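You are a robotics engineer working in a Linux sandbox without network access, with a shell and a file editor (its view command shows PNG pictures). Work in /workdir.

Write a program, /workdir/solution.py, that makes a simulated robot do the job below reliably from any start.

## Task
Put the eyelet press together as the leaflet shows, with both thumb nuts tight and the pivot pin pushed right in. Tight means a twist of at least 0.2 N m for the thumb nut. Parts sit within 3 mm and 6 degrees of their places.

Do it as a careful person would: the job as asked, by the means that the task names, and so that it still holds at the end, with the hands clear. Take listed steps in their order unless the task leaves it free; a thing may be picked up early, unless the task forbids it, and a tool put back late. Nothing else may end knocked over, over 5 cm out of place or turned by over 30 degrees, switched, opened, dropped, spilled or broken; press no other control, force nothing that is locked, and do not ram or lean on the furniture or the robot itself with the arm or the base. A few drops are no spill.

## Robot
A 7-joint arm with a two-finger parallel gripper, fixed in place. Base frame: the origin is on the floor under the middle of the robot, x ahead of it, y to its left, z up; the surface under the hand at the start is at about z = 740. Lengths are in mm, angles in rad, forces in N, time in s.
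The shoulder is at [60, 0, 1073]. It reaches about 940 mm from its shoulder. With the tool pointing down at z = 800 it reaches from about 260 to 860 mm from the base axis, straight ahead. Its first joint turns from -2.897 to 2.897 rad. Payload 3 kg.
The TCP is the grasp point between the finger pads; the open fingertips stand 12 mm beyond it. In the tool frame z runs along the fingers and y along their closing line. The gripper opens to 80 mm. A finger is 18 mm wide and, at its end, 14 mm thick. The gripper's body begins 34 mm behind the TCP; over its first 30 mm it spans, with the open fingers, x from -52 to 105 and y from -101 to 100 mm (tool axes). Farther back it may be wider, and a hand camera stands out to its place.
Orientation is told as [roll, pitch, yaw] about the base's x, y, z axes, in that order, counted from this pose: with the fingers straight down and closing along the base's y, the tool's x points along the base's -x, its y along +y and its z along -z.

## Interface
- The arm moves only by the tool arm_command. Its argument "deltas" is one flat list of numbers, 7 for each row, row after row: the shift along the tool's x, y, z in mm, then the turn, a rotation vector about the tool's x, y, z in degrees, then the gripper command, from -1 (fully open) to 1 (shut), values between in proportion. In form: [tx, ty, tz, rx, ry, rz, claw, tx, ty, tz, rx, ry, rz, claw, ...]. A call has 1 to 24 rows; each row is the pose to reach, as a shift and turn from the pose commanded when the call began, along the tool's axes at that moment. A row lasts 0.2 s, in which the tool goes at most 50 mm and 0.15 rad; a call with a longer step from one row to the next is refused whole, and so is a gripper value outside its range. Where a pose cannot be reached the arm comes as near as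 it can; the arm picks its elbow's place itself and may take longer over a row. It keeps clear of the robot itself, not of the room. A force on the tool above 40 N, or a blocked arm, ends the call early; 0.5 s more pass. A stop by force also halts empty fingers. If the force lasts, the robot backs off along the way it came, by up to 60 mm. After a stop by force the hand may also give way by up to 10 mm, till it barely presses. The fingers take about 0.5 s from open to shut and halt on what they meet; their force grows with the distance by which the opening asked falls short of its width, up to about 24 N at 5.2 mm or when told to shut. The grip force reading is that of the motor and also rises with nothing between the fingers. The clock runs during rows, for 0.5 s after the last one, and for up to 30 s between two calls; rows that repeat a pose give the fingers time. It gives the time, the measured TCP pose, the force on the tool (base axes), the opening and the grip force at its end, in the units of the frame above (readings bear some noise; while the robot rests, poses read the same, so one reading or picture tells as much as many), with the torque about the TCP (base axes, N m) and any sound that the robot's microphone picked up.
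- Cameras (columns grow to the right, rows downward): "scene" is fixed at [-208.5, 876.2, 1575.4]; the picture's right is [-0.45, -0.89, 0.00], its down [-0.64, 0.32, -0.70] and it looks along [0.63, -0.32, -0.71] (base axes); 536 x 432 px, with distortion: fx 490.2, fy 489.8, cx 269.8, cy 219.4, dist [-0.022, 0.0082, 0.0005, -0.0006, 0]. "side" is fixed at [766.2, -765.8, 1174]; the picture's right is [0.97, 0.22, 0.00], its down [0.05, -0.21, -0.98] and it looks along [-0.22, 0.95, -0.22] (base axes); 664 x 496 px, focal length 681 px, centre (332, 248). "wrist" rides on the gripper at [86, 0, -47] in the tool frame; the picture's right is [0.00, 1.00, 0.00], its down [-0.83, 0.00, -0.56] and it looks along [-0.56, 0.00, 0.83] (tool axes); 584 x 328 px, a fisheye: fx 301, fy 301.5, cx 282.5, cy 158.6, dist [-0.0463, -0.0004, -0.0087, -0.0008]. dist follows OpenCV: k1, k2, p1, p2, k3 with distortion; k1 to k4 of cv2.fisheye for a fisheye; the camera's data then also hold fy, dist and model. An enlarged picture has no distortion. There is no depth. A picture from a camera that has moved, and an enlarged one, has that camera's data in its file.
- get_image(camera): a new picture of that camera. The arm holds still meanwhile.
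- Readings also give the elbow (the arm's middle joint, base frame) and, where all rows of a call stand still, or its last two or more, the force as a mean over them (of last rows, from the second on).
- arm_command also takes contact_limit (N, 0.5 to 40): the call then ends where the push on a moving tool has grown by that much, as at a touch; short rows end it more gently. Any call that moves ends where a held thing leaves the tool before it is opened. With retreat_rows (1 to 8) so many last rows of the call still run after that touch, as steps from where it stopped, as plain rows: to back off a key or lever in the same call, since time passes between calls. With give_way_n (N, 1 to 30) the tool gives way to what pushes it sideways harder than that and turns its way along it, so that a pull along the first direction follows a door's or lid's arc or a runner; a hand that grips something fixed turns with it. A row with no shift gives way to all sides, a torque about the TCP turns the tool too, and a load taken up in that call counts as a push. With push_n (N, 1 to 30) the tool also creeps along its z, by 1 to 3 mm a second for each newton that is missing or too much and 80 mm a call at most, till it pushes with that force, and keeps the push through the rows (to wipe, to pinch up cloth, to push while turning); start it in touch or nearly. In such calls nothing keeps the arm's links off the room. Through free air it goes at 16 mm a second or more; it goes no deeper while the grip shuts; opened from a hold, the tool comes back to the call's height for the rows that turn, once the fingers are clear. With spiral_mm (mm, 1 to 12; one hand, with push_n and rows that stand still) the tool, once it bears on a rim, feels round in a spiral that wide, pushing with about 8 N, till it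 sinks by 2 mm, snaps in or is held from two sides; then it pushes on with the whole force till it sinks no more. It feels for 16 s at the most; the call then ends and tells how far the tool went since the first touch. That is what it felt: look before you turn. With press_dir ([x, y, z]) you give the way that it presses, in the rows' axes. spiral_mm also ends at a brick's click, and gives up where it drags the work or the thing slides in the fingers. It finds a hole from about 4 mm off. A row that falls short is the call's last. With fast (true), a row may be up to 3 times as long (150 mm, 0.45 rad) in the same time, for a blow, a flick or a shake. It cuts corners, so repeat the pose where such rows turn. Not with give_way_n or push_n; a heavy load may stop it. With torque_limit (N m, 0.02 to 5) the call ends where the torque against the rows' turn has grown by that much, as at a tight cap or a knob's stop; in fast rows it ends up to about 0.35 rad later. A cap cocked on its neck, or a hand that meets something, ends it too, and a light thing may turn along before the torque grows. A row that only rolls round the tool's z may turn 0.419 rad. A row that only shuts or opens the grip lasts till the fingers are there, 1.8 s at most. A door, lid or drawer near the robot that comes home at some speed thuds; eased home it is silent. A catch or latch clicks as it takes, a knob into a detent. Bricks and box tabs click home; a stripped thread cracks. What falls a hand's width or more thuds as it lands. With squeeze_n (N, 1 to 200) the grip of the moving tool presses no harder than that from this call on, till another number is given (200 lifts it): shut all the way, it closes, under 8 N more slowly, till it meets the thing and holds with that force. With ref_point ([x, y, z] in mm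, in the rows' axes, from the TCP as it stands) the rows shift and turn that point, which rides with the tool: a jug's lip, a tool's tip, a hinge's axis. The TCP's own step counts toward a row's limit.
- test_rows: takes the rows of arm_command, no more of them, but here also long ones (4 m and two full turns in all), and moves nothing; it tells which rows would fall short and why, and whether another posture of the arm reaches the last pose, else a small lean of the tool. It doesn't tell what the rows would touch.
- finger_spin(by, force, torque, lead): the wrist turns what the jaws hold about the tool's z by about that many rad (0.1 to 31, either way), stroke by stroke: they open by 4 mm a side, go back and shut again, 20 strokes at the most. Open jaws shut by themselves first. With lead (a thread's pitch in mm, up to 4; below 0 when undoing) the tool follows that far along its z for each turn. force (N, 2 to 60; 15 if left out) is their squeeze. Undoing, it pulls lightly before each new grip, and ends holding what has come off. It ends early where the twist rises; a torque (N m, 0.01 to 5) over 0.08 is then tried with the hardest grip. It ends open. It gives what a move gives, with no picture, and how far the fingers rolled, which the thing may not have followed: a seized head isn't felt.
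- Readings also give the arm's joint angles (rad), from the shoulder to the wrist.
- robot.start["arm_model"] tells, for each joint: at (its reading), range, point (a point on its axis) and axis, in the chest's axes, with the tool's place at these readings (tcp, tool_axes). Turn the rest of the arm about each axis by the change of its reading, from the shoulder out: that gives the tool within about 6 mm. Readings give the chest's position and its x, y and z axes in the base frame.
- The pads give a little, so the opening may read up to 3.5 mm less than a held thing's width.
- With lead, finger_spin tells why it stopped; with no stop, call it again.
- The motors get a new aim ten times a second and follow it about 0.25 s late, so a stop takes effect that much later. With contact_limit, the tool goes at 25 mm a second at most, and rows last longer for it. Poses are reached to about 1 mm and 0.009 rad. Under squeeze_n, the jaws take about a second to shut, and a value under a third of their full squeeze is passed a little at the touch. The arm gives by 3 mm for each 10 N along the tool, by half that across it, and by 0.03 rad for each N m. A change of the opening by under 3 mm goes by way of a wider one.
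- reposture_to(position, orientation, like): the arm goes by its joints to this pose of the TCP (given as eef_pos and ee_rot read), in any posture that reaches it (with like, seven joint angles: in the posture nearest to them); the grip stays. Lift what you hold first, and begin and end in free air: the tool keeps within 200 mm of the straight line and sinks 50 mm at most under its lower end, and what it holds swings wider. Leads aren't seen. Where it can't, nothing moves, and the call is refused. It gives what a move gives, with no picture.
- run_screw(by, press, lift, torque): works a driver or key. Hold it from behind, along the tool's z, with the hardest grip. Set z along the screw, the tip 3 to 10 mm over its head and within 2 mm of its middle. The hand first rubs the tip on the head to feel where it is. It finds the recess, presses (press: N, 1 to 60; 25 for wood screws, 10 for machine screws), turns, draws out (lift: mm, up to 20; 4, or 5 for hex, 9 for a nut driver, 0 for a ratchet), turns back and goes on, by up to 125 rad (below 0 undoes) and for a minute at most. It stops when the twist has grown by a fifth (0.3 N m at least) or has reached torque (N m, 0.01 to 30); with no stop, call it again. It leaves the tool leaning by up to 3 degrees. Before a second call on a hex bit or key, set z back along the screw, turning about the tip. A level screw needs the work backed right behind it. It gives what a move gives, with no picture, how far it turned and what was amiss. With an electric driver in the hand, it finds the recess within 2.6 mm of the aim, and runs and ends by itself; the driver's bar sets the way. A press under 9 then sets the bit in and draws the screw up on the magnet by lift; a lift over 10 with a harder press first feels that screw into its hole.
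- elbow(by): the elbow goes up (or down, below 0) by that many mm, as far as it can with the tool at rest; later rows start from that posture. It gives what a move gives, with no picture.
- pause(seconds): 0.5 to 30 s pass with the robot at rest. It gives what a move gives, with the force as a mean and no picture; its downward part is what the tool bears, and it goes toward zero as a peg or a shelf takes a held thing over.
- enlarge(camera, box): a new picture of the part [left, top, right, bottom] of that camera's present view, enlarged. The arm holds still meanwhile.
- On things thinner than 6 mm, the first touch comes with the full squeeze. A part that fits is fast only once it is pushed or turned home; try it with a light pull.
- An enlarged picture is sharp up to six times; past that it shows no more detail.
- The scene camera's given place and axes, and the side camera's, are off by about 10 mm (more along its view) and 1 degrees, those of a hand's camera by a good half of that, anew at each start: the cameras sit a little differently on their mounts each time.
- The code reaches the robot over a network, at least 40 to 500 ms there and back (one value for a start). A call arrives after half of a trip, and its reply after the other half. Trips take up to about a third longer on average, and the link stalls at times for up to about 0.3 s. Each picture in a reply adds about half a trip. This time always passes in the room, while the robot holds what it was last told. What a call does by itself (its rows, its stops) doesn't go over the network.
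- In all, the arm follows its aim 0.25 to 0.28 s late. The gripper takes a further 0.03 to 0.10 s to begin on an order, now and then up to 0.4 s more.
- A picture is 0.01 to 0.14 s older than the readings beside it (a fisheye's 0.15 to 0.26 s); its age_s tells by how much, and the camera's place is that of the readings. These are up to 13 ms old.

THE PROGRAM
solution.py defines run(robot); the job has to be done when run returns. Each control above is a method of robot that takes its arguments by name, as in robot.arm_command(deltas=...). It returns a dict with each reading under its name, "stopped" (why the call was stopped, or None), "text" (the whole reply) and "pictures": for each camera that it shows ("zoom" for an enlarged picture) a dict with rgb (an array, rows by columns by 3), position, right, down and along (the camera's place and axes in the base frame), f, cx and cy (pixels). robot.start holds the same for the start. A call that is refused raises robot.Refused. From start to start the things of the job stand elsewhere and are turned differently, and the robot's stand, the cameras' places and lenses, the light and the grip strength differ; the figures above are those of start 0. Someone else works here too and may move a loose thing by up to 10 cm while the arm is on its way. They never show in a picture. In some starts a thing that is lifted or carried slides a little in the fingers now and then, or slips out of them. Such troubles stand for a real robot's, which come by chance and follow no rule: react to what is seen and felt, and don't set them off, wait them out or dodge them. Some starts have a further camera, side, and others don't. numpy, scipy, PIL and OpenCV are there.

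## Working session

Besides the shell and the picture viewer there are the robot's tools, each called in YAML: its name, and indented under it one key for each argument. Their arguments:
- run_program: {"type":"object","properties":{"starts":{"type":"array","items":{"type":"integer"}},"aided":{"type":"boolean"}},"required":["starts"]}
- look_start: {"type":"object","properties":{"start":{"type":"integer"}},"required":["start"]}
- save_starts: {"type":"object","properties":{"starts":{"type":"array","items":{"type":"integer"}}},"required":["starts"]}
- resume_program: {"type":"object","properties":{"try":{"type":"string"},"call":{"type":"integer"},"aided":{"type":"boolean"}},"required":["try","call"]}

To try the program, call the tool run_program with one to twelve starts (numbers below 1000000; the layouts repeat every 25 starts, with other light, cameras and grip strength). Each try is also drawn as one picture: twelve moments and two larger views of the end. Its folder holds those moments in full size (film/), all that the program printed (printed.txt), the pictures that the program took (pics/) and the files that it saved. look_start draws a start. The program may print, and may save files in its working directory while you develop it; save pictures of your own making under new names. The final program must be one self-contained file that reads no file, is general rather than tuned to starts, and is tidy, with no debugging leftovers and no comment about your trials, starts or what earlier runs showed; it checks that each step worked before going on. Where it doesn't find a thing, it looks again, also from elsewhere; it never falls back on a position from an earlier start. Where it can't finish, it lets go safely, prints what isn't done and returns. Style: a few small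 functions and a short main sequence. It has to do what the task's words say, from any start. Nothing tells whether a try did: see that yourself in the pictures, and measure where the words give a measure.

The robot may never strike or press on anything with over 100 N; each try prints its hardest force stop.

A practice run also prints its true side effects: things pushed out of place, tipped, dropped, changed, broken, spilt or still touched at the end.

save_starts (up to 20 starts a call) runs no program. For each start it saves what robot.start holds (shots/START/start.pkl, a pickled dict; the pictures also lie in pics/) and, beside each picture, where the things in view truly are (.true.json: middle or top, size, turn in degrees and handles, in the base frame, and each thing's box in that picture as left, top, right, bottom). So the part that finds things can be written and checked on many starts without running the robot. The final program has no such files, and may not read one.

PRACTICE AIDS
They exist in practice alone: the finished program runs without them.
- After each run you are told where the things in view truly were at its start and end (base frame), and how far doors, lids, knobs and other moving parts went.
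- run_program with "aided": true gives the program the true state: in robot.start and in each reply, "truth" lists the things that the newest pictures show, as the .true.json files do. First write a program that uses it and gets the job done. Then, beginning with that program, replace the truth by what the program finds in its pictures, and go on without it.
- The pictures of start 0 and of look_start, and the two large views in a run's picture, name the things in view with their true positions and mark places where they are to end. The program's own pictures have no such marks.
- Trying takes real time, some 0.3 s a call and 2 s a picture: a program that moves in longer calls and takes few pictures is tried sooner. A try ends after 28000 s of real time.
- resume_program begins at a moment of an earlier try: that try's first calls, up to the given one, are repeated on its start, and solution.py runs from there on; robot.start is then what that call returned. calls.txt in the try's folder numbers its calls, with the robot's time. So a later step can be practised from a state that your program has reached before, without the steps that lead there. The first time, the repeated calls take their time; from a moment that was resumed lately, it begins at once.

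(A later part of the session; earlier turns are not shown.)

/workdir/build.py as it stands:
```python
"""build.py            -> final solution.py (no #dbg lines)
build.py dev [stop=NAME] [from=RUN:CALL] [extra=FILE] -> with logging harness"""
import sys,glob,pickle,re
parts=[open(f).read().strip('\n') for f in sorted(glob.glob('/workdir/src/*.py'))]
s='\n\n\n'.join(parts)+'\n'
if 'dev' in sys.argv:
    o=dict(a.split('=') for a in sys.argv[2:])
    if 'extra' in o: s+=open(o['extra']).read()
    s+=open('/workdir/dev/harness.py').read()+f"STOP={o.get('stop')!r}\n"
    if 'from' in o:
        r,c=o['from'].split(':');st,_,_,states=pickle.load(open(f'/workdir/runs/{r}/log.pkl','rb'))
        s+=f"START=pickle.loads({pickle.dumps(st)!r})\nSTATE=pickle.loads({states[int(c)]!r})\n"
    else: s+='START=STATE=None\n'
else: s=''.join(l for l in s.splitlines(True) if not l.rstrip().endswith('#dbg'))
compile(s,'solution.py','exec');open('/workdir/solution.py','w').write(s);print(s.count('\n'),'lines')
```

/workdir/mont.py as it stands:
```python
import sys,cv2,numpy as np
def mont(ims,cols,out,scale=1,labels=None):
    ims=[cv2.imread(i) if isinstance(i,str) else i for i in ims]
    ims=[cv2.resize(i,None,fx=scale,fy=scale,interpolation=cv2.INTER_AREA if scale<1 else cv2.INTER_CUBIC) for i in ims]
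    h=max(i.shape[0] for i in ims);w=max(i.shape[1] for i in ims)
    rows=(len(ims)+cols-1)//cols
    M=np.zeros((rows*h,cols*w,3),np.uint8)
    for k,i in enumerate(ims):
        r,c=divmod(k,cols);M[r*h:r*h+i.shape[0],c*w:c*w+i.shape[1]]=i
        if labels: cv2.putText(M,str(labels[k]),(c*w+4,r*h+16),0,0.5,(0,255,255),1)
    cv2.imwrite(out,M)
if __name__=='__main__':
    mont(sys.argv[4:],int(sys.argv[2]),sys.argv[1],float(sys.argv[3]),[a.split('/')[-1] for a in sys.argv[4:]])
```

```bash
cd /workdir && cat src/h_bench.py src/i_route.py
```

```text
# ---------------------------------------------------------------- moving over the bench, and looking at it

FAR, NEAR, TALLEST = 290, 185, 140
SWEEPS = ((660, 22, (-38, -19, 0, 19, 38)), (520, 22, (56, 28, 0, -28, -56)), (730, 15, (-28, -9, 9, 28)))


class Bench:
    """What the robot knows of the things on the table, and how it finds that out."""

    def __init__(self, robot):
        self.robot, self.arm, self.mount, self.table = robot, Arm(robot), MOUNT.copy(), 740.0
        self.poses, self.built, self.upset, self.held, self.hold = {}, [], set(), None, None
        self.lens, scene = robot.start["pictures"]["wrist"], robot.start["pictures"]["scene"]
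        self.ahead = heading(scene["position"] + scene["along"] * (self.table - scene["position"][2]) / scene["along"][2])
        self.on_table, self.tried, self.wood = [self.arm.tool[:3, 3]], [], np.zeros(3, np.float32)

    def things(self, *but):
        return [(SHAPES[name], T) for name, T in self.poses.items() if name not in but]

    def scene(self, name):
        """What is around this thing."""
        return Scene(self.things(name), self.table, self.things("leaflet", *RESTS))

    def relief(self, around, *but):
        return Relief(self.things(*but), self.table, around[:3, 3])

    def hand(self, tool):
        """The fingers and their load at this tool pose."""
        load = {self.held: (SHAPES[self.held], tool @ self.hold)} if self.held else {}
        return {"fingers": (hand_shape(round(self.arm.opening) - 4, False), tool), **load}

    def room(self, postures):
        """How far the arm and its load keep from the things in each posture, and how high they are over the table."""
        points = hand_shape(80).points[::12]
        if self.held:
            points = np.r_[points, apply(self.hold, SHAPES[self.held].points[::8])]
        points = np.array([apply(T, points) for T in self.arm.forward(postures)[0]])
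        gaps = [distance(self.things(), p) - thick for p, thick in ((points, 0), (self.arm.forearm(postures), 55))]
        return np.concatenate(gaps, 1).min(1), points[..., 2].min(1) - self.table

    def over(self, T, q, height):
        """The pose at this height over T, drawn in or lowered as far as the reach requires, and its posture."""
        rise = max(self.table + height - T[2, 3], 0)
        tools = [shift(*-inward * up * rise * unit(T[:2, 3]), up * rise) @ T
                 for up, inward in product((1, 0.8, 0.6, 0.4), (0, 0.1, 0.25, 0.5, -0.25))]
        return next(((U, p) for U, p in zip(tools, self.arm.postures(tools, q, 0.07)) if np.isfinite(p[0])), (T, q))

    def go(self, T, clear=20):
        """Goes up, across by the joints so many mm clear of all things, and slowly down to T."""
        arm, goal = self.arm, self.arm.postures([T], None, 0.07)[0]
        if np.isnan(goal[0]):
            raise Trouble("it is out of reach")
        for height in range(190, 431, 30):
            (A, start), (B, end) = self.over(arm.aim, arm.joints, height), self.over(T, goal, height)
            gap, level = self.room(np.linspace(start, end, 30))
            if gap.min() > clear and level.min() > TALLEST + clear:
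                break
        if A[2, 3] > arm.aim[2, 3] + 3:
            arm.line(A, 20)
        if not self.held and arm.claw > -1:
            arm.open(80)
        stages = np.linspace(arm.joints, end, int(np.abs(end - arm.joints)[:6].max() / 1.2) + 2)[1:]
        for U, q in zip([*arm.forward(stages)[0][:-1], B], stages):
            if not arm.swing(U, q):
                raise Trouble("the arm was stopped")
        arm.creep(T)

    def approach(self, T):
        """Creeps straight to T where that way is free, and else goes over the top."""
        postures = self.arm.postures([between(self.arm.aim, T, share) for share in np.linspace(0, 1, 15)], None, 0.07)
        gaps = self.room(np.nan_to_num(postures))[0]
        if np.abs(np.diff([self.arm.joints, *postures], axis=0)[:, 3:]).max() < 0.15 and gaps.min() > min(gaps[-1], 10) - 1:
            self.arm.creep(T)
        else:
            self.go(T)

    def picture(self, points=None):
        """A view of the hand camera: enlarged on these points, or else as wide as it is high."""
        lens, size = self.lens, np.array(self.lens["rgb"].shape[1::-1])
        middle, half = np.array([lens["cx"], lens["cy"]]), size[1] / 2
        if points is not None:
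            K = np.array([[lens["f"], 0, lens["cx"]], [0, lens["fy"], lens["cy"]], [0, 0, 1]])
            local = np.maximum(apply(inv(self.arm.tool @ self.mount), points), (-np.inf, -np.inf, 1))[None]
            px = cv2.fisheye.projectPoints(local, np.zeros(3), np.zeros(3), K, np.array(lens["dist"]))[0][0].clip(0, size)
            middle, half = (px.min(0) + px.max(0)) / 2, np.clip(np.ptp(px, axis=0).max() / 2 + 14, 28, half)
        middle = np.clip(middle, half, size - half)
        shot = self.robot.enlarge(camera="wrist", box=np.r_[middle - half, middle + half].astype(int).tolist())
        shot = shot["pictures"]["zoom"]
        axes = Rotation.from_matrix(np.c_[shot["right"], shot["down"], shot["along"]]).as_matrix()
        tool = pose(axes, shot["position"]) @ inv(MOUNT)
        self.arm.bias = self.arm.bias @ inv(self.arm.tool) @ tool
        view = View(shot, tool, self.mount, self.wood, wide=points is None)
        view.opening = self.arm.opening  #dbg
        view.hand = self.hand(tool)
        return view

    def screened(self, views, name):
        """The views, each knowing what may stand in front of this thing."""
        for view in views:
            view.screens = self.things(name) + [thing for key, thing in view.hand.items() if key != name]
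        return views

    def viewpoint(self, spot, yaw, pitch, height=FAR):
        R = turn(Z, heading(spot) + yaw) @ turn(Y, pitch) @ DOWN
        eye, sight = (R @ self.mount)[:3, 3], (R @ self.mount)[:3, 2]
        return shift(*spot - eye + sight * (self.table + height + eye[2] - spot[2]) / sight[2]) @ R

    def viewpoints(self, spot, heights=(FAR,)):
        return [self.viewpoint(spot, *way) for way in product(range(-120, 121, 20), (-25, -10, 5, 20), heights)]

    def sight(self, name, points, tool):
        """The share of these points of a thing that would show from this tool pose."""
        camera = tool @ self.mount
        x, y, z = np.abs(apply(inv(camera), points).T)
        covered = hidden(points, camera[:3, 3], self.things(name) + list(self.hand(tool).values()))
        return np.mean((x < z) & (y < 0.55 * z) & ~covered)

    def go_to_best(self, tools, merit):
        """Goes to the best of these poses that the arm can take with room to spare."""
        postures = self.arm.postures(tools)
        fit_for_it = np.isfinite(postures[:, 0]) & (self.room(np.nan_to_num(postures))[0] > 22)
        if not fit_for_it.any():
            raise Trouble("there is no place to look from")
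        self.go(max(np.array(tools)[fit_for_it], key=merit))

    def look_at(self, name, T, unlike=None, wide=False):
        """Goes to where the thing shows best, from another side than in the view given, and takes a picture."""
        points = apply(T, SHAPES[name].points[::3])
        spot = points.mean(0)

        def merit(tool):
            eye = apply(tool, self.mount[:3, 3])
            apart = 0 if unlike is None else min(angle(eye - spot, unlike.camera[:3, 3] - spot), 45)
            slant = abs(angle(eye - spot, Z) - 29) + abs(angle(tool[:2, 0], -spot[:2]) - 55) / 4
            return apart / 100 + self.sight(name, points, tool) - slant / 300 - tool[2, 3] / 700

        small = name in ROUND and not wide and spot[2] < self.table + 60
        self.go_to_best(self.viewpoints(spot, (FAR, NEAR)[:1 + small]), merit)
        return self.picture(None if wide else np.concatenate(points[:, None] + circle(8 * (name in self.upset), 0, n=8)))

    def look_twice(self, name, T, wide=False):
        first = self.look_at(name, T, None, wide)
        return self.screened([first, self.look_at(name, T, first, wide)], name)

    def sweep(self, reach, pitch, azimuths):
        views = []
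        for azimuth in azimuths:
            self.go(turn(Z, self.ahead + azimuth) @ shift(reach, 0, self.table + 360) @ turn(Y, pitch) @ DOWN)
            views.append(self.picture())
        return views

    def candidates(self, name, views):
        """Likely (score, pose) of a thing in wide views, best first; an upset part may lie any way up."""
        found = [f for rest in rests(name)[:None if name in self.upset else 1]
                 for f in search(name, rest, self.screened(views, name), self.scene(name)) if f[0] > 0.05]
        found = sorted(found, key=lambda f: -f[0])[:10]
        note("search", name, [(round(float(s), 2), *T[:3, 3].astype(int).tolist()) for s, T in found])  #dbg
        return found

    def inspect(self, name, poses):
        """Looks closely at the likely poses of a part, place by place, till one is beyond doubt."""
        found, twin = [], LOOKALIKES.get(name)
        while len(poses) and best(found)[0] < SURE:
            here = norm((poses - poses[0]) @ np.r_[SHAPES[name].middle, 1], axis=1) < 10 + SHAPES[name].half.max() / 3
            views = self.screened([self.look_at(name, poses[0])], name)
            score, T = examine(name, poses[here], views, self.scene(name), name in self.upset)
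            show("identify", name, views, score, T)  #dbg
            if twin in (None, *self.poses) or score > examine(twin, [T], views, self.scene(name), twin in self.upset)[0]:
                found.append((score, T))
            poses = poses[~here]
        return best(found)

    def identify(self, name, views):
        """Finds a thing in wide views; where that leaves doubt about a part, it looks more closely."""
        found = self.candidates(name, views)
        score, T = best(found)
        rivals = any(other > 0.65 * score for other, _ in found[1:])
        if name in RESTS and (score < 0.2 or rivals or name in ("die", "spring", *self.upset)):
            score, T = self.inspect(name, np.array([T for _, T in found]))
            score -= LIKELY
        if score > 0:
            self.poses[name] = T

    def survey(self, wanted):
        """Finds all things anew, looking from further places while something is missing."""
        self.poses = {name: T for name, T in self.poses.items() if self.built and name in self.built + ["base"]}
        views = []
        for sweep in SWEEPS:
            views += self.sweep(*sweep)
            self.wood[:] = np.median([view.hues[:, ::4, ::4] for view in views[1:4]], (0, 2, 3))
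            for name in sorted(LANDMARKS, key=lambda name: name in self.upset):
                if name not in self.poses and name != self.held and (name == "base" or "base" in self.poses):
                    self.identify(name, views)
                    if name == "leaflet" and np.array_equal(self.mount, MOUNT):
                        self.calibrate()
            if len(self.poses) + bool(self.held) == len(SHAPES) or self.built and wanted in self.poses:
                break
            self.upset |= set(RESTS) - set(self.poses)
        self.on_table += [p for name, T in self.poses.items() for p in apply(T, SHAPES[name].corners[::3])]
        scene_shot(self, views)  #dbg

    def calibrate(self):
        """Measures how the hand camera sits on its mount, and with it the base and the table's height."""
        base, views = self.poses.pop("base"), []
        for yaw, pitch in ((-80, 5), (-20, 20), (0, -10), (80, 5)):
            wish = self.viewpoint(apply(base, 45 * Z), yaw, pitch)
            self.go_to_best(self.viewpoints(apply(base, 45 * Z)), lambda tool: -norm(rotvec(inv(wish) @ tool)))
            views.append(self.picture(apply(base, SHAPES["base"].corners)))
        fingers = [self.picture(apply(self.arm.tool, [(9, 36 * side, 14), (-9, 56 * side, -10)])) for side in (-1, 1)]
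        for also, reach in (([], 12), ([], 7), (fingers, 4)):
            base = calibrate(self.mount, base, self.screened(views, "base"), also, reach)
        scores = [fit(SHAPES["base"], base, [view], FLAT, 1)[1] for view in views]
        note("mount", self.mount[:3, 3] - MOUNT[:3, 3], base[2, 3], np.array(scores))  #dbg
        if min(scores) < SEEN:
            self.mount[:] = MOUNT
            raise Trouble("the base could not be measured")
        self.poses["base"], self.table = base, base[2, 3]

    def locate(self, name):
        """Measures a loose part from two sides; if it seems gone, looks for it nearby and then everywhere."""
        last, found = self.poses.get(name), []
        for scope in ("there", "nearby", "everywhere"):
            if scope == "nearby" and last is not None:
                self.upset.add(name)
                self.identify(name, self.look_twice(name, last, wide=True))
            if scope == "everywhere":
                self.survey(name)
            if name in self.poses:
                T = self.poses.pop(name)
                views = self.look_twice(name, T)
                found.append(examine(name, [T], views, self.scene(name), name in self.upset))
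                show("locate", name, views, *found[-1], T)  #dbg
            if best(found)[0] > (LIKELY + SURE) / 2:
                break
        if best(found)[0] < SEEN:
            raise Trouble("it is not to be seen")
        self.poses[name] = levelled(name, best(found)[1])

    def measure_hold(self):
        """Measures how the part sits between the fingers; tells whether it could be seen."""
        shape = SHAPES[self.held]
        view, = self.screened([self.picture(apply(self.arm.tool @ self.hold, shape.corners))], self.held)
        score, T = fit_held(shape, view.tool @ self.hold, view, 0.08 if self.held == "spring" else 0.025)
        show("hold", self.held, [view], score, T, view.tool @ self.hold, view.tool)  #dbg
        if score > SEEN / 2:
            self.hold = inv(view.tool) @ T
        return score > SEEN / 2

    def measure_press(self, anchor, view, spread, reach):
        """Measures where the base or the head stands, and with it all that is built; tells whether it is there."""
        was = self.poses[anchor]
        T, score = fit(SHAPES[anchor], was, self.screened([view], anchor), spread, reach)
        show("press", anchor, [view], score, T, was, was)  #dbg
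        if score > 0.7 * SEEN:
            self.move_press(T @ inv(was))
        return score > 0.7 * SEEN

    def move_press(self, D):
        for name in ["base"] + self.built:
            self.poses[name] = D @ self.poses[name]

    def find_press(self):
        """Measures the press anew, and looks for it if it is no longer in its place."""
        top = "head" if "head" in self.built else "base"
        for _ in range(2):
            if self.measure_press(top, self.look_at(top, self.poses[top]), FLAT, 9):
                return
            views = self.sweep(*SWEEPS[0])
            for view in views:
                view.screens = list(view.hand.values())
            for _, T in search(top, np.eye(4), views, Scene([], self.poses[top][2, 3], []))[:1]:
                self.move_press(T @ inv(self.poses[top]))
        raise Trouble("the press is not to be seen")

    def free_spots(self):
        """Two places within easy reach that are on the table and as far from all things as may be."""
        spots = np.array([apply(turn(Z, self.ahead + a), (r, 0, self.table + 2))
                          for r in range(440, 701, 15) for a in range(-50, 51, 2)])
        hull = cv2.convexHull(np.float32(self.on_table)[:, None, :2].copy())
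        within = np.array([cv2.pointPolygonTest(hull, spot[:2].tolist(), True) for spot in spots])
        merit = np.min([distance(self.things(), spots), within + 70, 0 * within + 120], 0)
        merit -= np.abs(norm(spots[:, :2], axis=1) - 560) / 20
        first = spots[merit.argmax()]
        second = spots[np.argmax(merit - 1e3 * (norm(spots - first, axis=1) < 120))]
        return [shift(*spot[:2], self.table) for spot in (first, second)]

# ---------------------------------------------------------------- planning the next move

Seat = namedtuple("Seat", "on pose length slack")
Move = namedtuple("Move", "part start grasp width slant gap goal to_seat")

# In the leaflet's order: what each part goes on, its pose there, how far it slides in along its own z,
# and how far short of that pose the hand may end.
SEATS = {
    "die": Seat("base", shift(BOSS, 0, 21.4), 12.4, 5),
    "gauge": Seat("base", shift(32.5, 0, 18), STUD_TOP - 18, 4),
    "column": Seat("base", shift(59, 0, 24), STUD_TOP - 24, 6),
    "head": Seat("base", shift(9, 0, 79), STUD_TOP - 79, 4),
    "nut 1": Seat("base", shift(STUDS[0], 0, 104.8), STUD_TOP - 104.8, 12),
    "nut 2": Seat("base", shift(STUDS[1], 0, 104.8), STUD_TOP - 104.8, 12),
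    "spring": Seat("head", shift(-74.5, 0, 25.8), 4.2, 2),
    "ram": Seat("head", shift(-74.5, 0, 47.6), 65, 2.5),
    "lever": Seat("head", shift(PIVOT[0], 0, 47), 25, 2),
    "pin": Seat("head", shift(PIVOT[0], -13, PIVOT[1]) @ turn(X, 90), 30, 1.2),
}
REGRASP = 5.0
SLANTS = [(0, 0)] + [(side * roll, side * yaw) for roll, yaw in ((10, 0), (20, 0), (30, 0), (0, 20), (0, 35)) for side in (-1, 1)]


def seat(bench, name):
    return bench.poses[SEATS[name].on] @ SEATS[name].pose


def slanted(tools, roll, yaw):
    """The tool turned askew about the middle of its pads; the part lines up as the fingers shut."""
    tools = tools @ shift(z=3) @ turn(X, roll)
    tools[..., :3, :3] = turn(Z, yaw)[:3, :3] @ tools[..., :3, :3]
    return tools @ shift(z=-3)


def ways_to_take(bench, name, *without):
    """For each grasp, the cost of picking the part up and its pose; and the slant and finger gap that suit the place."""
    G, widths, depths, cost = grasps(name)
    T, ways = bench.poses[name], []
    places, relief = T @ spins(name, 15 if abs(T[2, 2]) > 0.9 else 5), bench.relief(T, name, *without)
    for (roll, yaw), gap in [(slant, GAP) for slant in SLANTS] + [((0, 0), NARROW_GAP)]:
        if not (roll and name in ROUND):
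            skew, tools = abs(roll + yaw), slanted(places @ G[:, None], roll, yaw)
            taking = holding_costs(bench, relief, tools, widths + skew / 2.5, 62, 32, gap)
            taking[(depths < widths / 2 * np.tan(np.radians(abs(roll))) + 2) | (widths + skew / 2.5 > 76)] = np.inf
            ways.append((cost + taking.min(1) + skew / 5 + (GAP - gap) / 2, places[taking.argmin(1)], (roll, yaw), gap + skew / 5))
        if ways[0][0].min() < 10:
            break
    return min(ways, key=lambda way: way[0].min())


def ways_to_seat(bench, name):
    """For each grasp, the cost of sliding the part into its seat, and its turn there."""
    G, widths, _, _ = grasps(name)
    relief, lean = bench.relief(seat(bench, name), name), 3 if "nut" in name else 92
    cost = sum(holding_costs(bench, relief, seat(bench, name) @ shift(z=back) @ spins(name) @ G[:, None], widths, lean, 90)
               for back in (6 * (name == "column"), SEATS[name].length + 8)) / 2
    line_of_sight = unit(np.array([apply(g, bench.mount[:3, 3]) for g in G]) - SHAPES[name].middle)
    return cost.min(1) + 4 * ramp(line_of_sight[:, 2], 0.8, 0.95) * (name in ROUND), spins(name)[cost.argmin(1)]


@cache
def tipped(name, way_up, fingers):
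    """A resting pose, tipped to bring fingers that point this way more upright, but only so far that it falls back."""
    rest = rests(name)[way_up]
    pointing = rest[:3, :3] @ fingers
    axis, wish = unit(np.cross(pointing, -Z)), int(np.clip(angle(pointing, -Z) - 33, 0, 45) / 5)
    poses = [grounded(name, turn(axis, 5 * k) @ rest) for k in range(wish + 3)]
    rising = np.cumprod(np.diff([apply(T, SHAPES[name].centroid)[2] for T in poses[1:]]) > 0).sum()
    return poses[max(rising - 1, 0)]


def ways_to_rest(bench, name, G, widths, ways_up, may_tip):
    """For each grasp, and each way to rest at a free spot: the cost of holding the part there, and its pose."""
    spots = np.array([spot @ turn(Z, heading(spot[:, 3]) + yaw) for spot in bench.free_spots() for yaw in range(0, 360, 45)])
    relief = Relief(bench.things(name), bench.table, spots[:, :3, 3].mean(0), 700)
    costs, places = [], []
    for k in ways_up:
        rest = rests(name)[k]
        local = np.array([[(tipped(name, k, tuple((S @ g)[:3, 2].round(2))) if may_tip else rest) @ S
                           for S in spins(name, 180)] for g in G])
        cost = holding_costs(bench, relief, spots[:, None] @ (local @ G[:, None])[:, None], widths)
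        cost += relief.crowding(np.array([apply(spot @ rest, SHAPES[name].points) for spot in spots]), PART_MARGINS)[:, None]
        costs.append(cost.min(2) + 1.5 * k ** 2)
        places.append(spots @ local[np.arange(len(G))[:, None], cost.argmin(2)])
    return np.concatenate(costs, 1), np.concatenate(places, 1)


def plan(bench, name):
    """The next move: the part into its seat, or to where it can be held better, or a neighbour out of its way."""
    ways = {name: ways_to_take(bench, name)}
    gain = {other: ways_to_take(bench, name, other)[0].min() + 7 for other, T in bench.poses.items()
            if ways[name][0].min() > 13 and other in SEATS and other not in bench.built + [name]
            and norm(T[:3, 3] - bench.poses[name][:3, 3]) < 200}
    part = min({name: ways[name][0].min(), **gain}.items(), key=lambda item: item[1])[0]
    G, widths, _, cost = grasps(part)
    taking, starts, slant, gap = ways.get(part) or ways_to_take(bench, part)
    seating, goals = ways_to_seat(bench, name) if part == name else (np.full(len(G), np.inf), None)
    giving, to_seat = seating + 3 * REGRASP * any(slant), True
    if (taking + giving).min() > 9 + REGRASP:
        fallen = angle(rests(part)[0][2, :3], levelled(part, bench.poses[part])[2, :3]) > 40
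        ways_up = range(len(RESTS[part]) if fallen else 1)
        putting, places = ways_to_rest(bench, part, G, widths, ways_up, fallen)
        retaking = ways_to_rest(bench, part, G, widths, ways_up, False)[0] if fallen else putting
        rest_of_way = seating
        for _ in range(3):
            via = putting + REGRASP + ((cost + rest_of_way)[:, None] + retaking).min(0) if part == name else putting
            rest_of_way = np.minimum(seating, via.min(1))
        if (taking + via.min(1)).min() < (taking + giving).min():
            giving, goals, to_seat = via.min(1), places[np.arange(len(G)), via.argmin(1)], False
    k = np.argmin(taking + giving)
    note("plan", part, "seat" if to_seat else "table", "cost", cost[k], taking[k] - cost[k], giving[k], "slant", slant, gap, widths[k], "at", G[k][:3, 3], "z", G[k][:3, 2], "x", G[k][:3, 0])  #dbg
    if taking[k] + giving[k] == np.inf:
        raise Trouble("there is no way to hold it")
    return Move(part, starts[k], G[k], widths[k], slant, gap, goals[k], to_seat)
```

```bash
cd /workdir && cat src/j_steps.py; cat dev/chaos.py dev/harness.py
```

```text
# ---------------------------------------------------------------- the steps

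HOPS = np.concatenate([circle(r, 0, n=n) @ turn(Z, 40 * r)[:3, :3] for r, n in ((0, 2), (0.8, 4), (1.6, 8), (2.6, 12))])
STROKE, TIGHT = 108, 0.2


def reach_for(bench, move):
    """Brings the open fingers round the part, after a last look from just above it; gives its pose between them."""
    arm, name = bench.arm, move.part
    bench.go(shift(z=75) @ slanted(move.start @ move.grasp, *move.slant))
    view = bench.picture(apply(move.start, SHAPES[name].corners))
    T, score = fit(SHAPES[name], move.start, bench.screened([view], name), [6, 6, 0.1, 0.05, 0.05, 10], 3)
    show("last", name, [view], score, T, move.start)  #dbg
    if score < SEEN:
        raise Trouble("it is no longer where it was")
    spin = heading(move.start[:3, 0] @ T[:3, :3]) if name in ROUND else 0
    square = T @ turn(Z, spin) @ move.grasp
    tool, up = slanted(square, *move.slant), 22 * unit(Z - square[:3, 1] * square[2, 1])
    arm.open(move.width + 2 * move.gap)
    arm.creep(shift(*up) @ tool)
    arm.settle(shift(*up) @ tool)
    arm.line(shift(*-up) @ arm.aim, 2, rest=1, contact_limit=4)
    miss = (inv(tool) @ arm.tool)[:3, 3]
    note("  down", miss)  #dbg
    if norm(miss) > 3.5:
        raise Trouble("the fingers did not get round it")
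    return shift(-miss[0], 0, -miss[2]) @ inv(move.grasp)


def take(bench, move):
    bench.tried.append(slanted(move.start @ move.grasp, *move.slant))
    bench.hold, bench.held = reach_for(bench, move), move.part
    del bench.poses[move.part]
    bench.arm.shut(move.width)
    if bench.arm.opening > move.width + 1.5:
        let_go(bench)
        raise Trouble("it did not come square between the fingers")
    bench.arm.line(shift(z=40) @ bench.arm.aim, 4)
    note("  lifted", move.width, bench.arm.opening, bench.arm.reading["finger_force"])  #dbg


def let_go(bench, way=Z):
    arm = bench.arm
    bench.poses[bench.held], bench.held = arm.tool @ bench.hold, None
    arm.open(arm.load + 2 * GAP)
    arm.line(shift(*30 * way) @ arm.aim, 4)


def set_down(bench, place):
    """Lowers the held part onto the table till it touches, and lets go."""
    arm, name = bench.arm, bench.held
    clear = 30 if bench.measure_hold() else 120
    bench.tried.append(place @ inv(bench.hold))
    bench.go(shift(z=clear + 20) @ place @ inv(bench.hold), clear)
    bench.measure_hold()
    tool = place @ inv(bench.hold)
    if arm.line(shift(z=5) @ tool, 4, rest=1, contact_limit=5):
        arm.settle(shift(z=5) @ tool)
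    arm.line(shift(z=tool[2, 3] - arm.tool[2, 3] - 1.5) @ arm.aim, 0.5, rest=1, contact_limit=2.5)
    note("  set down", (inv(place) @ arm.tool @ bench.hold)[:3, 3])  #dbg
    let_go(bench)
    bench.upset.add(name)


def check_hold(bench):
    if not bench.measure_hold():
        raise Trouble("it sits badly in the fingers")


def bring(bench, spin):
    """Carries the held part to just before its seat, and lines it up by sight."""
    arm, name = bench.arm, bench.held
    anchor, length = SEATS[name].on, SEATS[name].length

    def tool(back):
        return seat(bench, name) @ spin @ shift(z=length + back) @ inv(bench.hold)

    def points():
        return apply(bench.poses[anchor], SHAPES[anchor].points[::3])

    def merit(T):
        sight, way = bench.sight(anchor, points(), T), inv(T) @ tool(10)
        return min(sight, 0.75) - 2 * (sight < 0.25) - norm(way[:3, 3]) / 1200 - 0.6 * norm(rotvec(way))

    bench.tried.append(tool(0))
    lookouts = [shift(z=up) @ tool(10) @ shift(0, aside) for up in (25, 50, 90, 150) for aside in (0, -70, 70, -140, 140)]
    lookouts += [bench.viewpoint(points().mean(0), yaw, 5) @ shift(0, aside) for yaw in (-60, 0, 60) for aside in (-120, 120)]
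    bench.go_to_best(lookouts, merit)
    if not bench.measure_press(anchor, bench.picture(points()), FLAT, 5):
        bench.find_press()
    check_hold(bench)
    bench.approach(shift(z=25) @ tool(10))
    arm.creep(tool(10))
    if bench.sight(anchor, points(), arm.tool) > 0.3:
        bench.measure_press(anchor, bench.picture(points()), [0.3, 0.3, 0.02, 0.01, 0.01, 0.2], 1.8)
    check_hold(bench)
    arm.creep(tool(2))
    arm.settle(tool(2), apply(bench.hold, (0, 0, SHAPES[name].corners[:, 2].min())))


def height(bench):
    """How far the held part still has to go to its seat."""
    return (inv(seat(bench, bench.held)) @ bench.arm.tool @ bench.hold)[2, 3]


def sink(bench, force):
    """Presses the held part toward its seat till it goes no further."""
    before = np.inf
    while height(bench) < before - 0.8 and height(bench) > -4:
        before = height(bench)
        inside = before < SEATS[bench.held].length - 3
        bench.arm.press(-seat(bench, bench.held)[:3, 2], force, int(np.clip(before, 6, 24)) if inside else 7)
        note("  sink", (inv(seat(bench, bench.held)) @ bench.arm.tool @ bench.hold)[:3, 3], bench.arm.force @ seat(bench, bench.held)[:3, :3], angle(seat(bench, bench.held)[:3, 2], (bench.arm.tool @ bench.hold)[:3, 2]))  #dbg


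def feel_in(bench):
    """Slides the held part into its seat; where it catches, it backs off and tries a little to the side."""
    arm, axes = bench.arm, seat(bench, bench.held)[:3, :3]
    square, level, hops = arm.aim[:3, :3], height(bench) - 2, list(HOPS[1:])
    middle = arm.aim[:3, 3]
    while hops:
        sink(bench, 4)
        if not -3.5 < height(bench) < SEATS[bench.held].slack and (height(bench) < level - 3 or len(hops) % 6 == 0):
            bench.measure_hold()
        if height(bench) < -3.5:
            raise Trouble("it went past its seat")
        if height(bench) < SEATS[bench.held].slack:
            return
        if height(bench) < level - 3:
            middle, level, hops = arm.tool[:3, 3] + 2 * axes[:, 2], height(bench), list(HOPS[1:])
        arm.line(pose(square, arm.tool[:3, 3] + 2 * axes[:, 2]), 1)
        arm.line(pose(square, middle + axes @ hops.pop(0)), 0.7, contact_limit=3)
    raise Trouble("it does not go in")


def is_seated(bench, name, short=5):
    """Looks whether the part sits in its place, or at most so many mm short of it."""
    for again in (False, True):
        if again:
            bench.find_press()
        T = seat(bench, name)
        views = bench.look_twice(name, T)
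        U, score = max((fit(SHAPES[name], T @ shift(z=z), views, [2, 2, 2, 1, 1, 1], 3) for z in range(0, short - 2, 3)),
                       key=lambda found: found[1])
        show("seated", name, views, score, U, T, T)  #dbg
        off = apply(U - T, SHAPES[name].middle) @ T[:3, :3]
        if score > SEEN and norm(off[:2]) < 3 and -5 < off[2] < short and angle(U[:3, 2], T[:3, 2]) < 6:
            bench.poses[name] = T @ shift(z=off[2] * (short > 5))
            return True
    bench.upset.add(name)
    return False


def free_hand(bench):
    """After a mishap: notes where a lost part has gone, or puts down the one that is still held."""
    arm, name = bench.arm, bench.held
    T = arm.tool @ bench.hold
    if arm.is_empty:
        bench.poses[name] = shift(z=-gap_under(SHAPES[name], T, bench.scene(name))) @ T
        bench.held, arm.load = None, 0
        bench.upset.add(name)
        return
    if norm((inv(seat(bench, name)) @ T)[:2, 3]) < 15 and height(bench) < SEATS[name].length + 10:
        way = (SEATS[name].length + 10 - height(bench)) * seat(bench, name)[:3, 2]
        arm.line(shift(*way) @ arm.aim, 3, give_way_n=2)
    costs, places = ways_to_rest(bench, name, inv(bench.hold)[None], np.array([arm.load]), range(len(RESTS[name])), True)
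    set_down(bench, places[0, costs.argmin()])


def put_in(bench, name, attempt):
    """Makes one move toward getting the part in, or a nut onto its thread; tells whether it is there."""
    short = 12 if "nut" in name else 5
    if name in bench.poses and norm((bench.poses[name] - seat(bench, name))[:2, 3]) < 20 and is_seated(bench, name, short):
        return True
    bench.locate(name)
    move = plan(bench, name)
    if move.part != name:
        bench.locate(move.part)
        move = plan(bench, name)
    take(bench, move)
    if not move.to_seat:
        set_down(bench, move.goal)
        return False
    bring(bench, move.goal)
    feel_in(bench)
    let_go(bench, seat(bench, name)[:3, 2])
    return is_seated(bench, name, short)


def twist(arm, start, degrees, pace, squeeze, torque):
    """Grips the nut anew and turns it; tells whether it withstood this torque, and the push that the nut gave."""
    arm.claw = 1 - 34 / 40
    arm.line(start, wait=1, rest=1, roll=8 if arm.reading["stopped"] else 20)
    arm.claw, free = 1, arm.force
    arm.rows([start], squeeze_n=squeeze)
    arm.line(start @ turn(Z, degrees) @ shift(z=PITCH * degrees / 360), roll=pace, torque_limit=torque)
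    note("  twist", torque, np.degrees(rotvec(inv(start) @ arm.tool))[2], arm.force - free, arm.opening, arm.reading["wrist_torque"][2])  #dbg
    return "torque" in (arm.reading["stopped"] or ""), arm.force - free


def tighten(bench, name, attempt):
    """Runs the nut down in strokes that keep the fingers off the lever's bracket; tells whether it is tight."""
    arm, grasp = bench.arm, shift(z=16) @ DOWN
    if attempt and not is_seated(bench, name, 12):
        raise Trouble("it is not on its stud")
    ends = [arm.postures([bench.poses[name] @ turn(Z, side + a) @ grasp for a in (-54, 0, 54)])[:, 6] for side in (0, 180)]
    nut = bench.poses[name] @ turn(Z, 180 * np.nan_to_num(np.abs(ends - arm.limits[:, 6].mean()).max(1), nan=9).argmin())
    reach_for(bench, Move(name, nut, grasp, 26, (0, 0), 5, None, True))
    start, lowest, arm.load = arm.aim @ turn(Z, -STROKE / 2), (seat(bench, name) @ grasp)[2, 3], 0
    for _ in range(40):
        snug, push = twist(arm, start, STROKE, 15, 12, 0.12)
        if snug:
            break
        start = shift(*0.06 * push[:2], max(-PITCH * STROKE / 360, lowest - start[2, 3])) @ start
    tight, _ = twist(arm, start, 70, 3, 200, 1.1 * TIGHT)
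    twist(arm, start, 70, 3, 200, 2 * TIGHT)
    arm.open(36)
    arm.line(shift(z=30) @ arm.aim, 4)
    return tight and is_seated(bench, name)


def persist(step, bench, name):
    """Repeats a step till it has worked; tells whether it has."""
    bench.tried.clear()
    for attempt in range(12):
        try:
            if bench.held:
                free_hand(bench)
            if step(bench, name, attempt):
                return True
        except (Trouble, bench.robot.Refused) as trouble:
            print(f"{name}: {trouble}")
            note("TROUBLE", name, trouble)  #dbg
    return False


def withdraw(bench, *_):
    bench.arm.line(shift(z=max(bench.table + 300 - bench.arm.aim[2, 3], 0)) @ bench.arm.aim, 15)
    return True


def run(robot):
    bench = Bench(robot)
    for name in SEATS:
        checkpoint(bench, name)  #dbg
        if name in bench.built: continue  #dbg
        if not persist(put_in, bench, name) or "nut" in name and not persist(tighten, bench, name):
            print("Not done:", ", ".join(part for part in SEATS if part not in bench.built))
            break
        bench.built.append(name)
    persist(withdraw, bench, "hand")

_take, _dropped = take, set()
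def take(bench, move):
    _take(bench, move)
    arm = bench.arm
    rng = np.random.default_rng(int(abs(arm.aim[0, 3]) * 1000))
    if move.part in _dropped or rng.random() > CHAOS.get(move.part, 0.5):
        _dropped.add(move.part)
        return
    _dropped.add(move.part)
    h, tilt = rng.choice([0, 20, 60, 120]), rng.choice([-1, 1]) * rng.uniform(10, 40)
    T = shift(z=h) @ arm.aim @ turn(Y, tilt * (0.5 if move.part in ("head", "gauge") and h < 50 else 1)) @ turn(X, rng.uniform(-1, 1) * min(h / 3, 25))
    q = arm.postures([T], arm.joints, 0.05)
    if not np.isfinite(q[0, 0]) or bench.room(q)[0][0] < 10:
        T = shift(z=h) @ arm.aim
    arm.line(shift(z=h) @ arm.aim, 10)
    arm.line(T)
    note("TROUBLE CHAOS drop", move.part, h, tilt)
    arm.open(80)
    arm.shut(move.width)
CHAOS = {"die": 0.6, "gauge": 0.3, "column": 0.4, "head": 0.5, "nut 1": 0.5, "spring": 0.6, "ram": 0.5, "lever": 0.7, "pin": 0.5}
def run(robot):
    bench = Bench(robot)
    for name in SEATS:
        checkpoint(bench, name)
        if name in bench.built or name == "nut 2": continue
        if not persist(put_in, bench, name):
            note("TROUBLE FAILED", name)
            print("Not done:", name)
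            if name in ("gauge", "column", "head", "lever"): break
            continue
        bench.built.append(name)
    persist(withdraw, bench, "hand")

import pickle,time,traceback,types
np.set_printoptions(precision=2,suppress=True,linewidth=200)
LOG=types.SimpleNamespace(f=None,spy=None,n=0,t0=time.time(),fits=[],states={})
class Spy:
    def __init__(s,robot): s.r=robot;s.start=robot.start;s.Refused=robot.Refused;s.log=[];s.time=0;s.truth={}
    def __getattr__(s,n):
        def f(**k):
            try: r=getattr(s.r,n)(**k)
            except s.Refused as e: note('     > REFUSED',n,e,k if n=='reposture_to' else '');s.log.append((n,k,{}));raise
            s.log.append((n,k,{a:b for a,b in r.items() if a!='pictures'}));s.time=r.get('time_s',s.time)
            for t in r.get('truth') or []: s.truth[t['name']]=t
            odd=[l for l in r['text'].split('\n') if l.split(':')[0] not in r or l.startswith('sound')]
            if odd and n not in('enlarge','finger_spin'): note('     >',n,' '.join(odd).replace('the force on the tool changed by as much as was asked','force').split('; the commanded')[0][:230])
            return r
        return f
def note(*a):
    print(f'{len(LOG.spy.log)} {LOG.spy.time:.0f}s',*[round(float(x),2) if isinstance(x,float) else x for x in a],file=LOG.f,flush=True)
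def dots(im,v,shape,T,col):
    for p in v.edges(shape,T)[2]: cv2.circle(im,tuple((p*16).astype(int)),12,col,-1,cv2.LINE_AA,4)
def pack(v): return dict(jpg=cv2.imencode('.png',v.rgb)[1],f=v.f,cx=v.centre[0]+.5,cy=v.centre[1]+.5,tool=v.tool,mount=v.mount,opening=v.opening,wide=v.wide,hand={k:t[1] for k,t in v.hand.items()})
def show(tag,name,views,score,T,was=None,frame=np.eye(4)):
    m=SHAPES[name].middle
    note(f'[{LOG.n}]',tag,name,'score',float(score),*(('at',apply(T,m)) if was is None else ('moved',(apply(T,m)-apply(was,m))@frame[:3,:3],np.degrees(rotvec(T@inv(was)))@frame[:3,:3])))
    ims=[]
    for v in views:
        im=v.rgb[...,::-1].copy();dots(im,v,SHAPES[name],T,(255,0,255));ims.append(cv2.resize(im,(584,584)))
        if not hasattr(v,'packed'): v.packed=pack(v)
    cv2.imwrite(f'v{LOG.n:03}_{tag}_{name.replace(" ","")}.jpg',np.hstack(ims))
    LOG.fits.append((LOG.n,tag,name,[v.packed for v in views],score,T,was,dict(LOG.bench.poses),LOG.bench.table));LOG.n+=1
def scene_shot(bench,views):
    ims=[]
    for v in views[:5]:
        im=v.rgb[...,::-1].copy();v.screens=[]
        for n,T in bench.poses.items(): dots(im,v,SHAPES[n],T,(255,0,255))
        ims.append(im)
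    cv2.imwrite(f's{LOG.n:03}_scene.jpg',np.hstack(ims[1:4]));note(f'[{LOG.n}] survey',{n:apply(T,SHAPES[n].middle).round().astype(int).tolist() for n,T in bench.poses.items()})
    LOG.fits.append((LOG.n,'survey','',[pack(v) for v in views],0,None,None,dict(bench.poses),bench.table));LOG.n+=1
def checkpoint(bench,name):
    global STATE
    LOG.bench=bench
    if STATE:
        bench.__dict__.update(STATE['bench']);bench.arm.__dict__.update(STATE['arm']);STATE=None
    if name in bench.built: return
    note('=====',name,f'real {time.time()-LOG.t0:.0f}')
    LOG.states[len(LOG.spy.log)]=pickle.dumps(dict(bench={k:v for k,v in bench.__dict__.items() if k not in('robot','arm','lens')},arm={k:v for k,v in bench.arm.__dict__.items() if k in('aim','claw','bias')}))
    if name==STOP: raise KeyboardInterrupt
main=run
def run(robot):
    LOG.spy=spy=Spy(robot);LOG.f=open('out.txt','w')
    if START: spy.start={**START,**robot.start,'pictures':START['pictures']};START['pictures']['wrist']['rgb']=np.zeros((328,584,3),np.uint8)
    try: main(spy)
    except KeyboardInterrupt: pass
    except Exception: note(traceback.format_exc())
    finally:
        note(f'end real {time.time()-LOG.t0:.0f}')
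        st={**spy.start,'pictures':{c:{k:v for k,v in p.items() if k!='rgb'} for c,p in spy.start['pictures'].items()}}
        pickle.dump((st,spy.log,LOG.fits,LOG.states),open('log.pkl','wb'))
```

```bash
cd /workdir && cp -r src /tmp/src_v6 && export OMP_NUM_THREADS=1 && python build.py dev && cat dev/t8.py && cat dev/data.py && cat dev/ed.py && cat dev/sum.py && ls runs | tail -15
```

```text
1639 lines
exec(open('/workdir/dev/data.py').read())
import types
FO=pickle.load(open('/workdir/dev/found.pkl','rb'))
if len(sys.argv)>2: note=lambda *a:print(*[round(float(x),1) if isinstance(x,float) else x for x in a])
for s in eval(sys.argv[1]):
    st=pickle.load(open(f'/workdir/shots/{s}/start.pkl','rb'));b=Bench(types.SimpleNamespace(start=st));b.poses={n:levelled(n,T) for n,T in FO[s].items()};b.table=b.poses['base'][2,3];line='';t0=time.time()
    b.on_table += [p for name, T in b.poses.items() for p in apply(T, SHAPES[name].corners[::3])]
    line+=str([(int(norm(T[:2,3])),int(distance(b.things(),T[None,:3,3]+2*Z)[0])) for T in b.free_spots()])
    for n in SEATS:
        for k in range(4):
            try: m=plan(b,n)
            except Trouble: line+=f' {n.upper()}-NONE';break
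            B=seat(b,n)@m.goal if m.to_seat else m.goal
            l=angle(slanted(m.start@m.grasp,*m.slant)[:3,2],-Z),angle((B@m.grasp)[:3,2],-Z)
            if max(l)>25 or not m.to_seat or any(m.slant) or k: line+=f" {m.part[:3]}{'' if m.to_seat else '>T'}{'S%d,%d'%m.slant if any(m.slant) else ''}({l[0]:.0f},{l[1]:.0f})"
            b.poses[m.part]=levelled(m.part,B)
            if m.to_seat: break
        b.poses[n]=seat(b,n);b.built.append(n)
    print(s,line,round(time.time()-t0),flush=True)
import pickle,sys,glob,time
for f in sorted(glob.glob('/workdir/src/*.py')): exec(compile(open(f).read(),f,'exec'))
note=show=scene_shot=checkpoint=lambda *a:None
sys.path.insert(0,'/workdir')
from mont import mont
np.set_printoptions(precision=2,suppress=True,linewidth=170)
def logfile(s): return [f for f in sorted(glob.glob(f'/workdir/runs/0[01][019]_start{s}/log.pkl'))][-1]
def cam_pose(p): return pose(Rotation.from_matrix(np.c_[p['right'],p['down'],p['along']]).as_matrix(),p['position'])
def load(fn,mount):
    st,log=pickle.load(open(fn,'rb'));V={};r=st;tr={}
    for i,l in enumerate(log):
        if 'eef_pos' in l[2]: r=l[2]
        for t in l[2].get('truth') or []:
            tr[t['name'] if t['name']!='thumb nut' else t['name']+str(round(t['centre'][0]/10))+str(round(t['centre'][1]/10))]=t
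        if l[0]=='enlarge' and l[1]['camera']=='wrist':
            p=l[2]['pictures']['zoom']
            V.setdefault(l[4],[]).append(View(p,cam_pose(p)@inv(MOUNT),mount,r['grip_width'],l[4]=='survey'))
    return st,V,tr
def draw(im,v,shape,T,col=(255,0,255),r=10):
    i,l,px,ac=v.edges(shape,T)
    for p in px: cv2.circle(im,tuple((p*16).astype(int)),r,col,-1,cv2.LINE_AA,4)
    return im
def overlay(v,shape,T,crop=False,dots=True):
    im=v.rgb[...,::-1].copy()
    if not crop: return draw(im,v,shape,T)
    i,l,px,ac=v.edges(shape,T);al=v.project(apply(T,shape.corners))
    al=np.clip(al,0,v.size)
    c=(al.min(0)+al.max(0))/2;h=(al.max(0)-al.min(0)).max()/2+15;s=crop/(2*h)
    im=cv2.warpAffine(im,np.array([[s,0,crop/2-s*c[0]],[0,s,crop/2-s*c[1]]]),(crop,crop),flags=cv2.INTER_CUBIC)
    for p in px[:len(px)*dots]: cv2.circle(im,tuple((((p-c)*s+crop/2)*16).astype(int)),10,(255,0,255),-1,cv2.LINE_AA,4)
    return im
def unpack(p,mount=None):
    v=View(dict(rgb=cv2.imdecode(p['jpg'],1),f=p['f'],cx=p['cx'],cy=p['cy']),p['tool'],p['mount'].copy() if mount is None else mount,WOOD,p['wide'])
    v.hand={k:((hand_shape(p['opening']-4,False) if k=='fingers' else SHAPES[k]),T) for k,T in p['hand'].items()}
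    return v
WOOD=np.zeros(3,np.float32)
def runlog(r):
    L=runlog0(r);S=[f for f in L[2] if f[1]=='survey']
    if S: WOOD[:]=np.median([unpack(p).hues[:,::4,::4] for p in S[0][3][1:4]],(0,2,3))
    return L
def runlog0(r): return pickle.load(open(glob.glob(f'/workdir/runs/{r}*/log.pkl')[0] if not r[-1].isdigit() or '_' not in r else f'/workdir/runs/{r}/log.pkl','rb'))
def fitviews(f,mount=None):
    n,tag,name,pv,score,T,was,poses,table=f;vs=[unpack(p,mount) for p in pv]
    for v in vs: v.screens=[(SHAPES[k],U) for k,U in poses.items() if k!=name]+[t for k,t in v.hand.items() if k!=name]
    return vs
class Fake:
    def __init__(s,st): s.start=st
def restore(run,fitno=None,call=None):
    """a Bench as it was at a logged fit"""
    st,log,fits,states=runlog(run)
    st['pictures']['wrist']['rgb']=np.zeros((328,584,3),np.uint8)
    b=Bench(Fake(st));S=pickle.loads(states[max(k for k in states if call is None or k<=call)])
    b.__dict__.update(S['bench']);b.arm.__dict__.update(S['arm'])
    b.arm.reading=[r for _,_,r in log[:call] if 'eef_pos' in r][-1]
    if fitno is not None:
        f=fits[fitno];b.poses=dict(f[7]);b.table=f[8];b.mount=f[3][0]['mount']
        if f[2] and f[1]!='hold': b.poses[f[2]]=levelled(f[2],f[5])
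    return b
import re
TN={'die':'lower die','gauge':'edge gauge','column':'column block','head':'press head','nut':'thumb nut','spring':'return spring','ram':'press ram','lever':'press lever','pin':'pivot pin'}
def fitcalls(r): return {int(m[2]):int(m[1]) for m in re.finditer(r'^(\d+) \d+s \[(\d+)\]',open(f'/workdir/runs/{r}/out.txt').read(),re.M)}
def truth_at(log,c,name):
    for l in log[:c][::-1]:
        ts=[t for t in l[2].get('truth') or [] if t['name']==TN[name.split()[0]]]
        if ts: return ts
    return []
def boxmid(name,T): p=apply(T,SHAPES[name].corners);return (p.max(0)+p.min(0))/2
def miss(name,T,ts): return min([min(norm(apply(T,SHAPES[name].middle)-t['centre']),norm(boxmid(name,T)-t['centre'])) for t in ts],default=999)
def sub(f,a,b):
    import glob
    f=glob.glob(f'/workdir/src/{f}*')[0] if '/' not in f else f
    s=open(f).read();assert s.count(a)==1,(f,a,s.count(a));open(f,'w').write(s.replace(a,b))
def redef(f,name,new):
    """replace a def (top-level or method) by new text"""
    import glob,ast
    f=glob.glob(f'/workdir/src/{f}*')[0];s=open(f).read();L=s.split('\n')
    ns=[n for n in ast.walk(ast.parse(s)) if isinstance(n,ast.FunctionDef) and n.name==name];assert len(ns)==1,(name,len(ns))
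    n=ns[0];L[n.lineno-1:n.end_lineno]=new.strip('\n').split('\n') if new else [];open(f,'w').write('\n'.join(L))
"""sum.py RUNPREFIX : one block per try: troubles, low scores, end state"""
import sys,glob,re
for f in sorted(glob.glob(f'/workdir/runs/{sys.argv[1]}*/out.txt'),key=lambda f:int(re.findall(r'start(\d+)',f)[0])):
    L=open(f).read().split('\n');print('##',f.split('/')[-2],[l for l in L if l][-1],'| last:',[l.split('===== ')[1].split(' real')[0] for l in L if '=====' in l][-1:],open(f.replace('out.txt','printed.txt')).read().count('Not done')*'NOT DONE')
    n=0
    for l in L:
        m=re.search(r'(locate|last|hold|press|seated) .* score ([\d.-]+)',l)
        big=re.search(r'(hold|press|seated|last) .* moved \[([^\]]*)\] \[([^\]]*)\]',l)
        big=big and 'seated nut' not in l and (max(abs(float(x)) for x in big[2].split())>2 or 'hold' in l and max(abs(float(x)) for x in big[3].split())>2.5)
        if 'TROUBLE' in l or 'Error' in l or '     >' in l and 'torque grew' not in l or m and float(m[2])<0.21 or big or 'plan' in l and 'table' in l:
            n+=1
            if n<=(int(sys.argv[2]) if len(sys.argv)>2 else 25): print('  ',re.sub(r' +',' ',l)[:130])
019_start52
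019_start63
019_start66
020_start53
020_start54
020_start55
020_start57
020_start59
020_start60
020_start61
020_start62
020_start64
020_start65
020_start68
020_start73
```

```bash
cd /workdir && export OMP_NUM_THREADS=1 && (timeout 500 python dev/t8.py "range(0,13)" > /tmp/t8a.txt 2>&1 & timeout 500 python dev/t8.py "range(13,25)" > /tmp/t8b.txt 2>&1; wait); cat /tmp/t8a.txt /tmp/t8b.txt | cut -c1-260
```

```text
0 [(545, 90), (515, 70)] lev>T(10,10) die(30,30) ram(19,70) 66
1 [(545, 122), (545, 119)] col>TS20,0(20,0) col(0,0) ram>T(3,3) ram(43,40) 78
2 [(545, 93), (695, 70)] gau>T(1,0) gau(0,0) ram>T(13,13) ram(53,30) pin(32,52) 61
3 [(440, 119), (454, 104)] ram(35,50) pin(13,31) 32
4 [(454, 93), (515, 83)] ram(6,80) pin(12,31) 40
5 [(560, 94), (680, 79)] ram>T(5,7) ram(53,30) pin(22,48) 50
6 [(500, 115), (500, 72)] ram>T(15,13) ram(53,30) 44
7 [(515, 85), (560, 67)] ram(36,40) 29
8 [(695, 71), (560, 64)] gau>T(7,10) gau(0,0) ram>T(32,27) ram(43,40) 51
9 [(485, 77), (650, 69)] ram>T(10,3) ram(53,30) pin(29,33) 44
13 [(499, 119), (515, 101)] lev>T(10,10) spr>T(30,30) spr(10,10) ram>T(21,7) ram(53,30) pin>T(12,10) pin(10,18) 139
14 [(545, 82), (515, 69)] gau>T(2,0) gau(0,0) ram(24,50) 39
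15 [(545, 100), (500, 81)] gau(30,30) ram(17,90) 39
16 [(560, 136), (560, 127)] col(40,40) ram(9,90) 36
17 [(560, 143), (530, 122)] col>TS-10,0(22,20) col(0,0) ram(15,70) pin(12,31) 60
18 [(515, 124), (500, 121)] ram>T(10,7) ram(53,30) pin>T(6,10) pin(30,52) 60
19 [(560, 85), (454, 89)] gau(38,40) ram(43,40) pin(13,31) 31
20 [(575, 70), (560, 67)] col(40,40) ram>T(2,3) ram(53,30) lev(26,26) 54
21 [(560, 100), (635, 79)] gau>T(8,0) gau(0,0) ram(36,50) lev(26,26) 37
```

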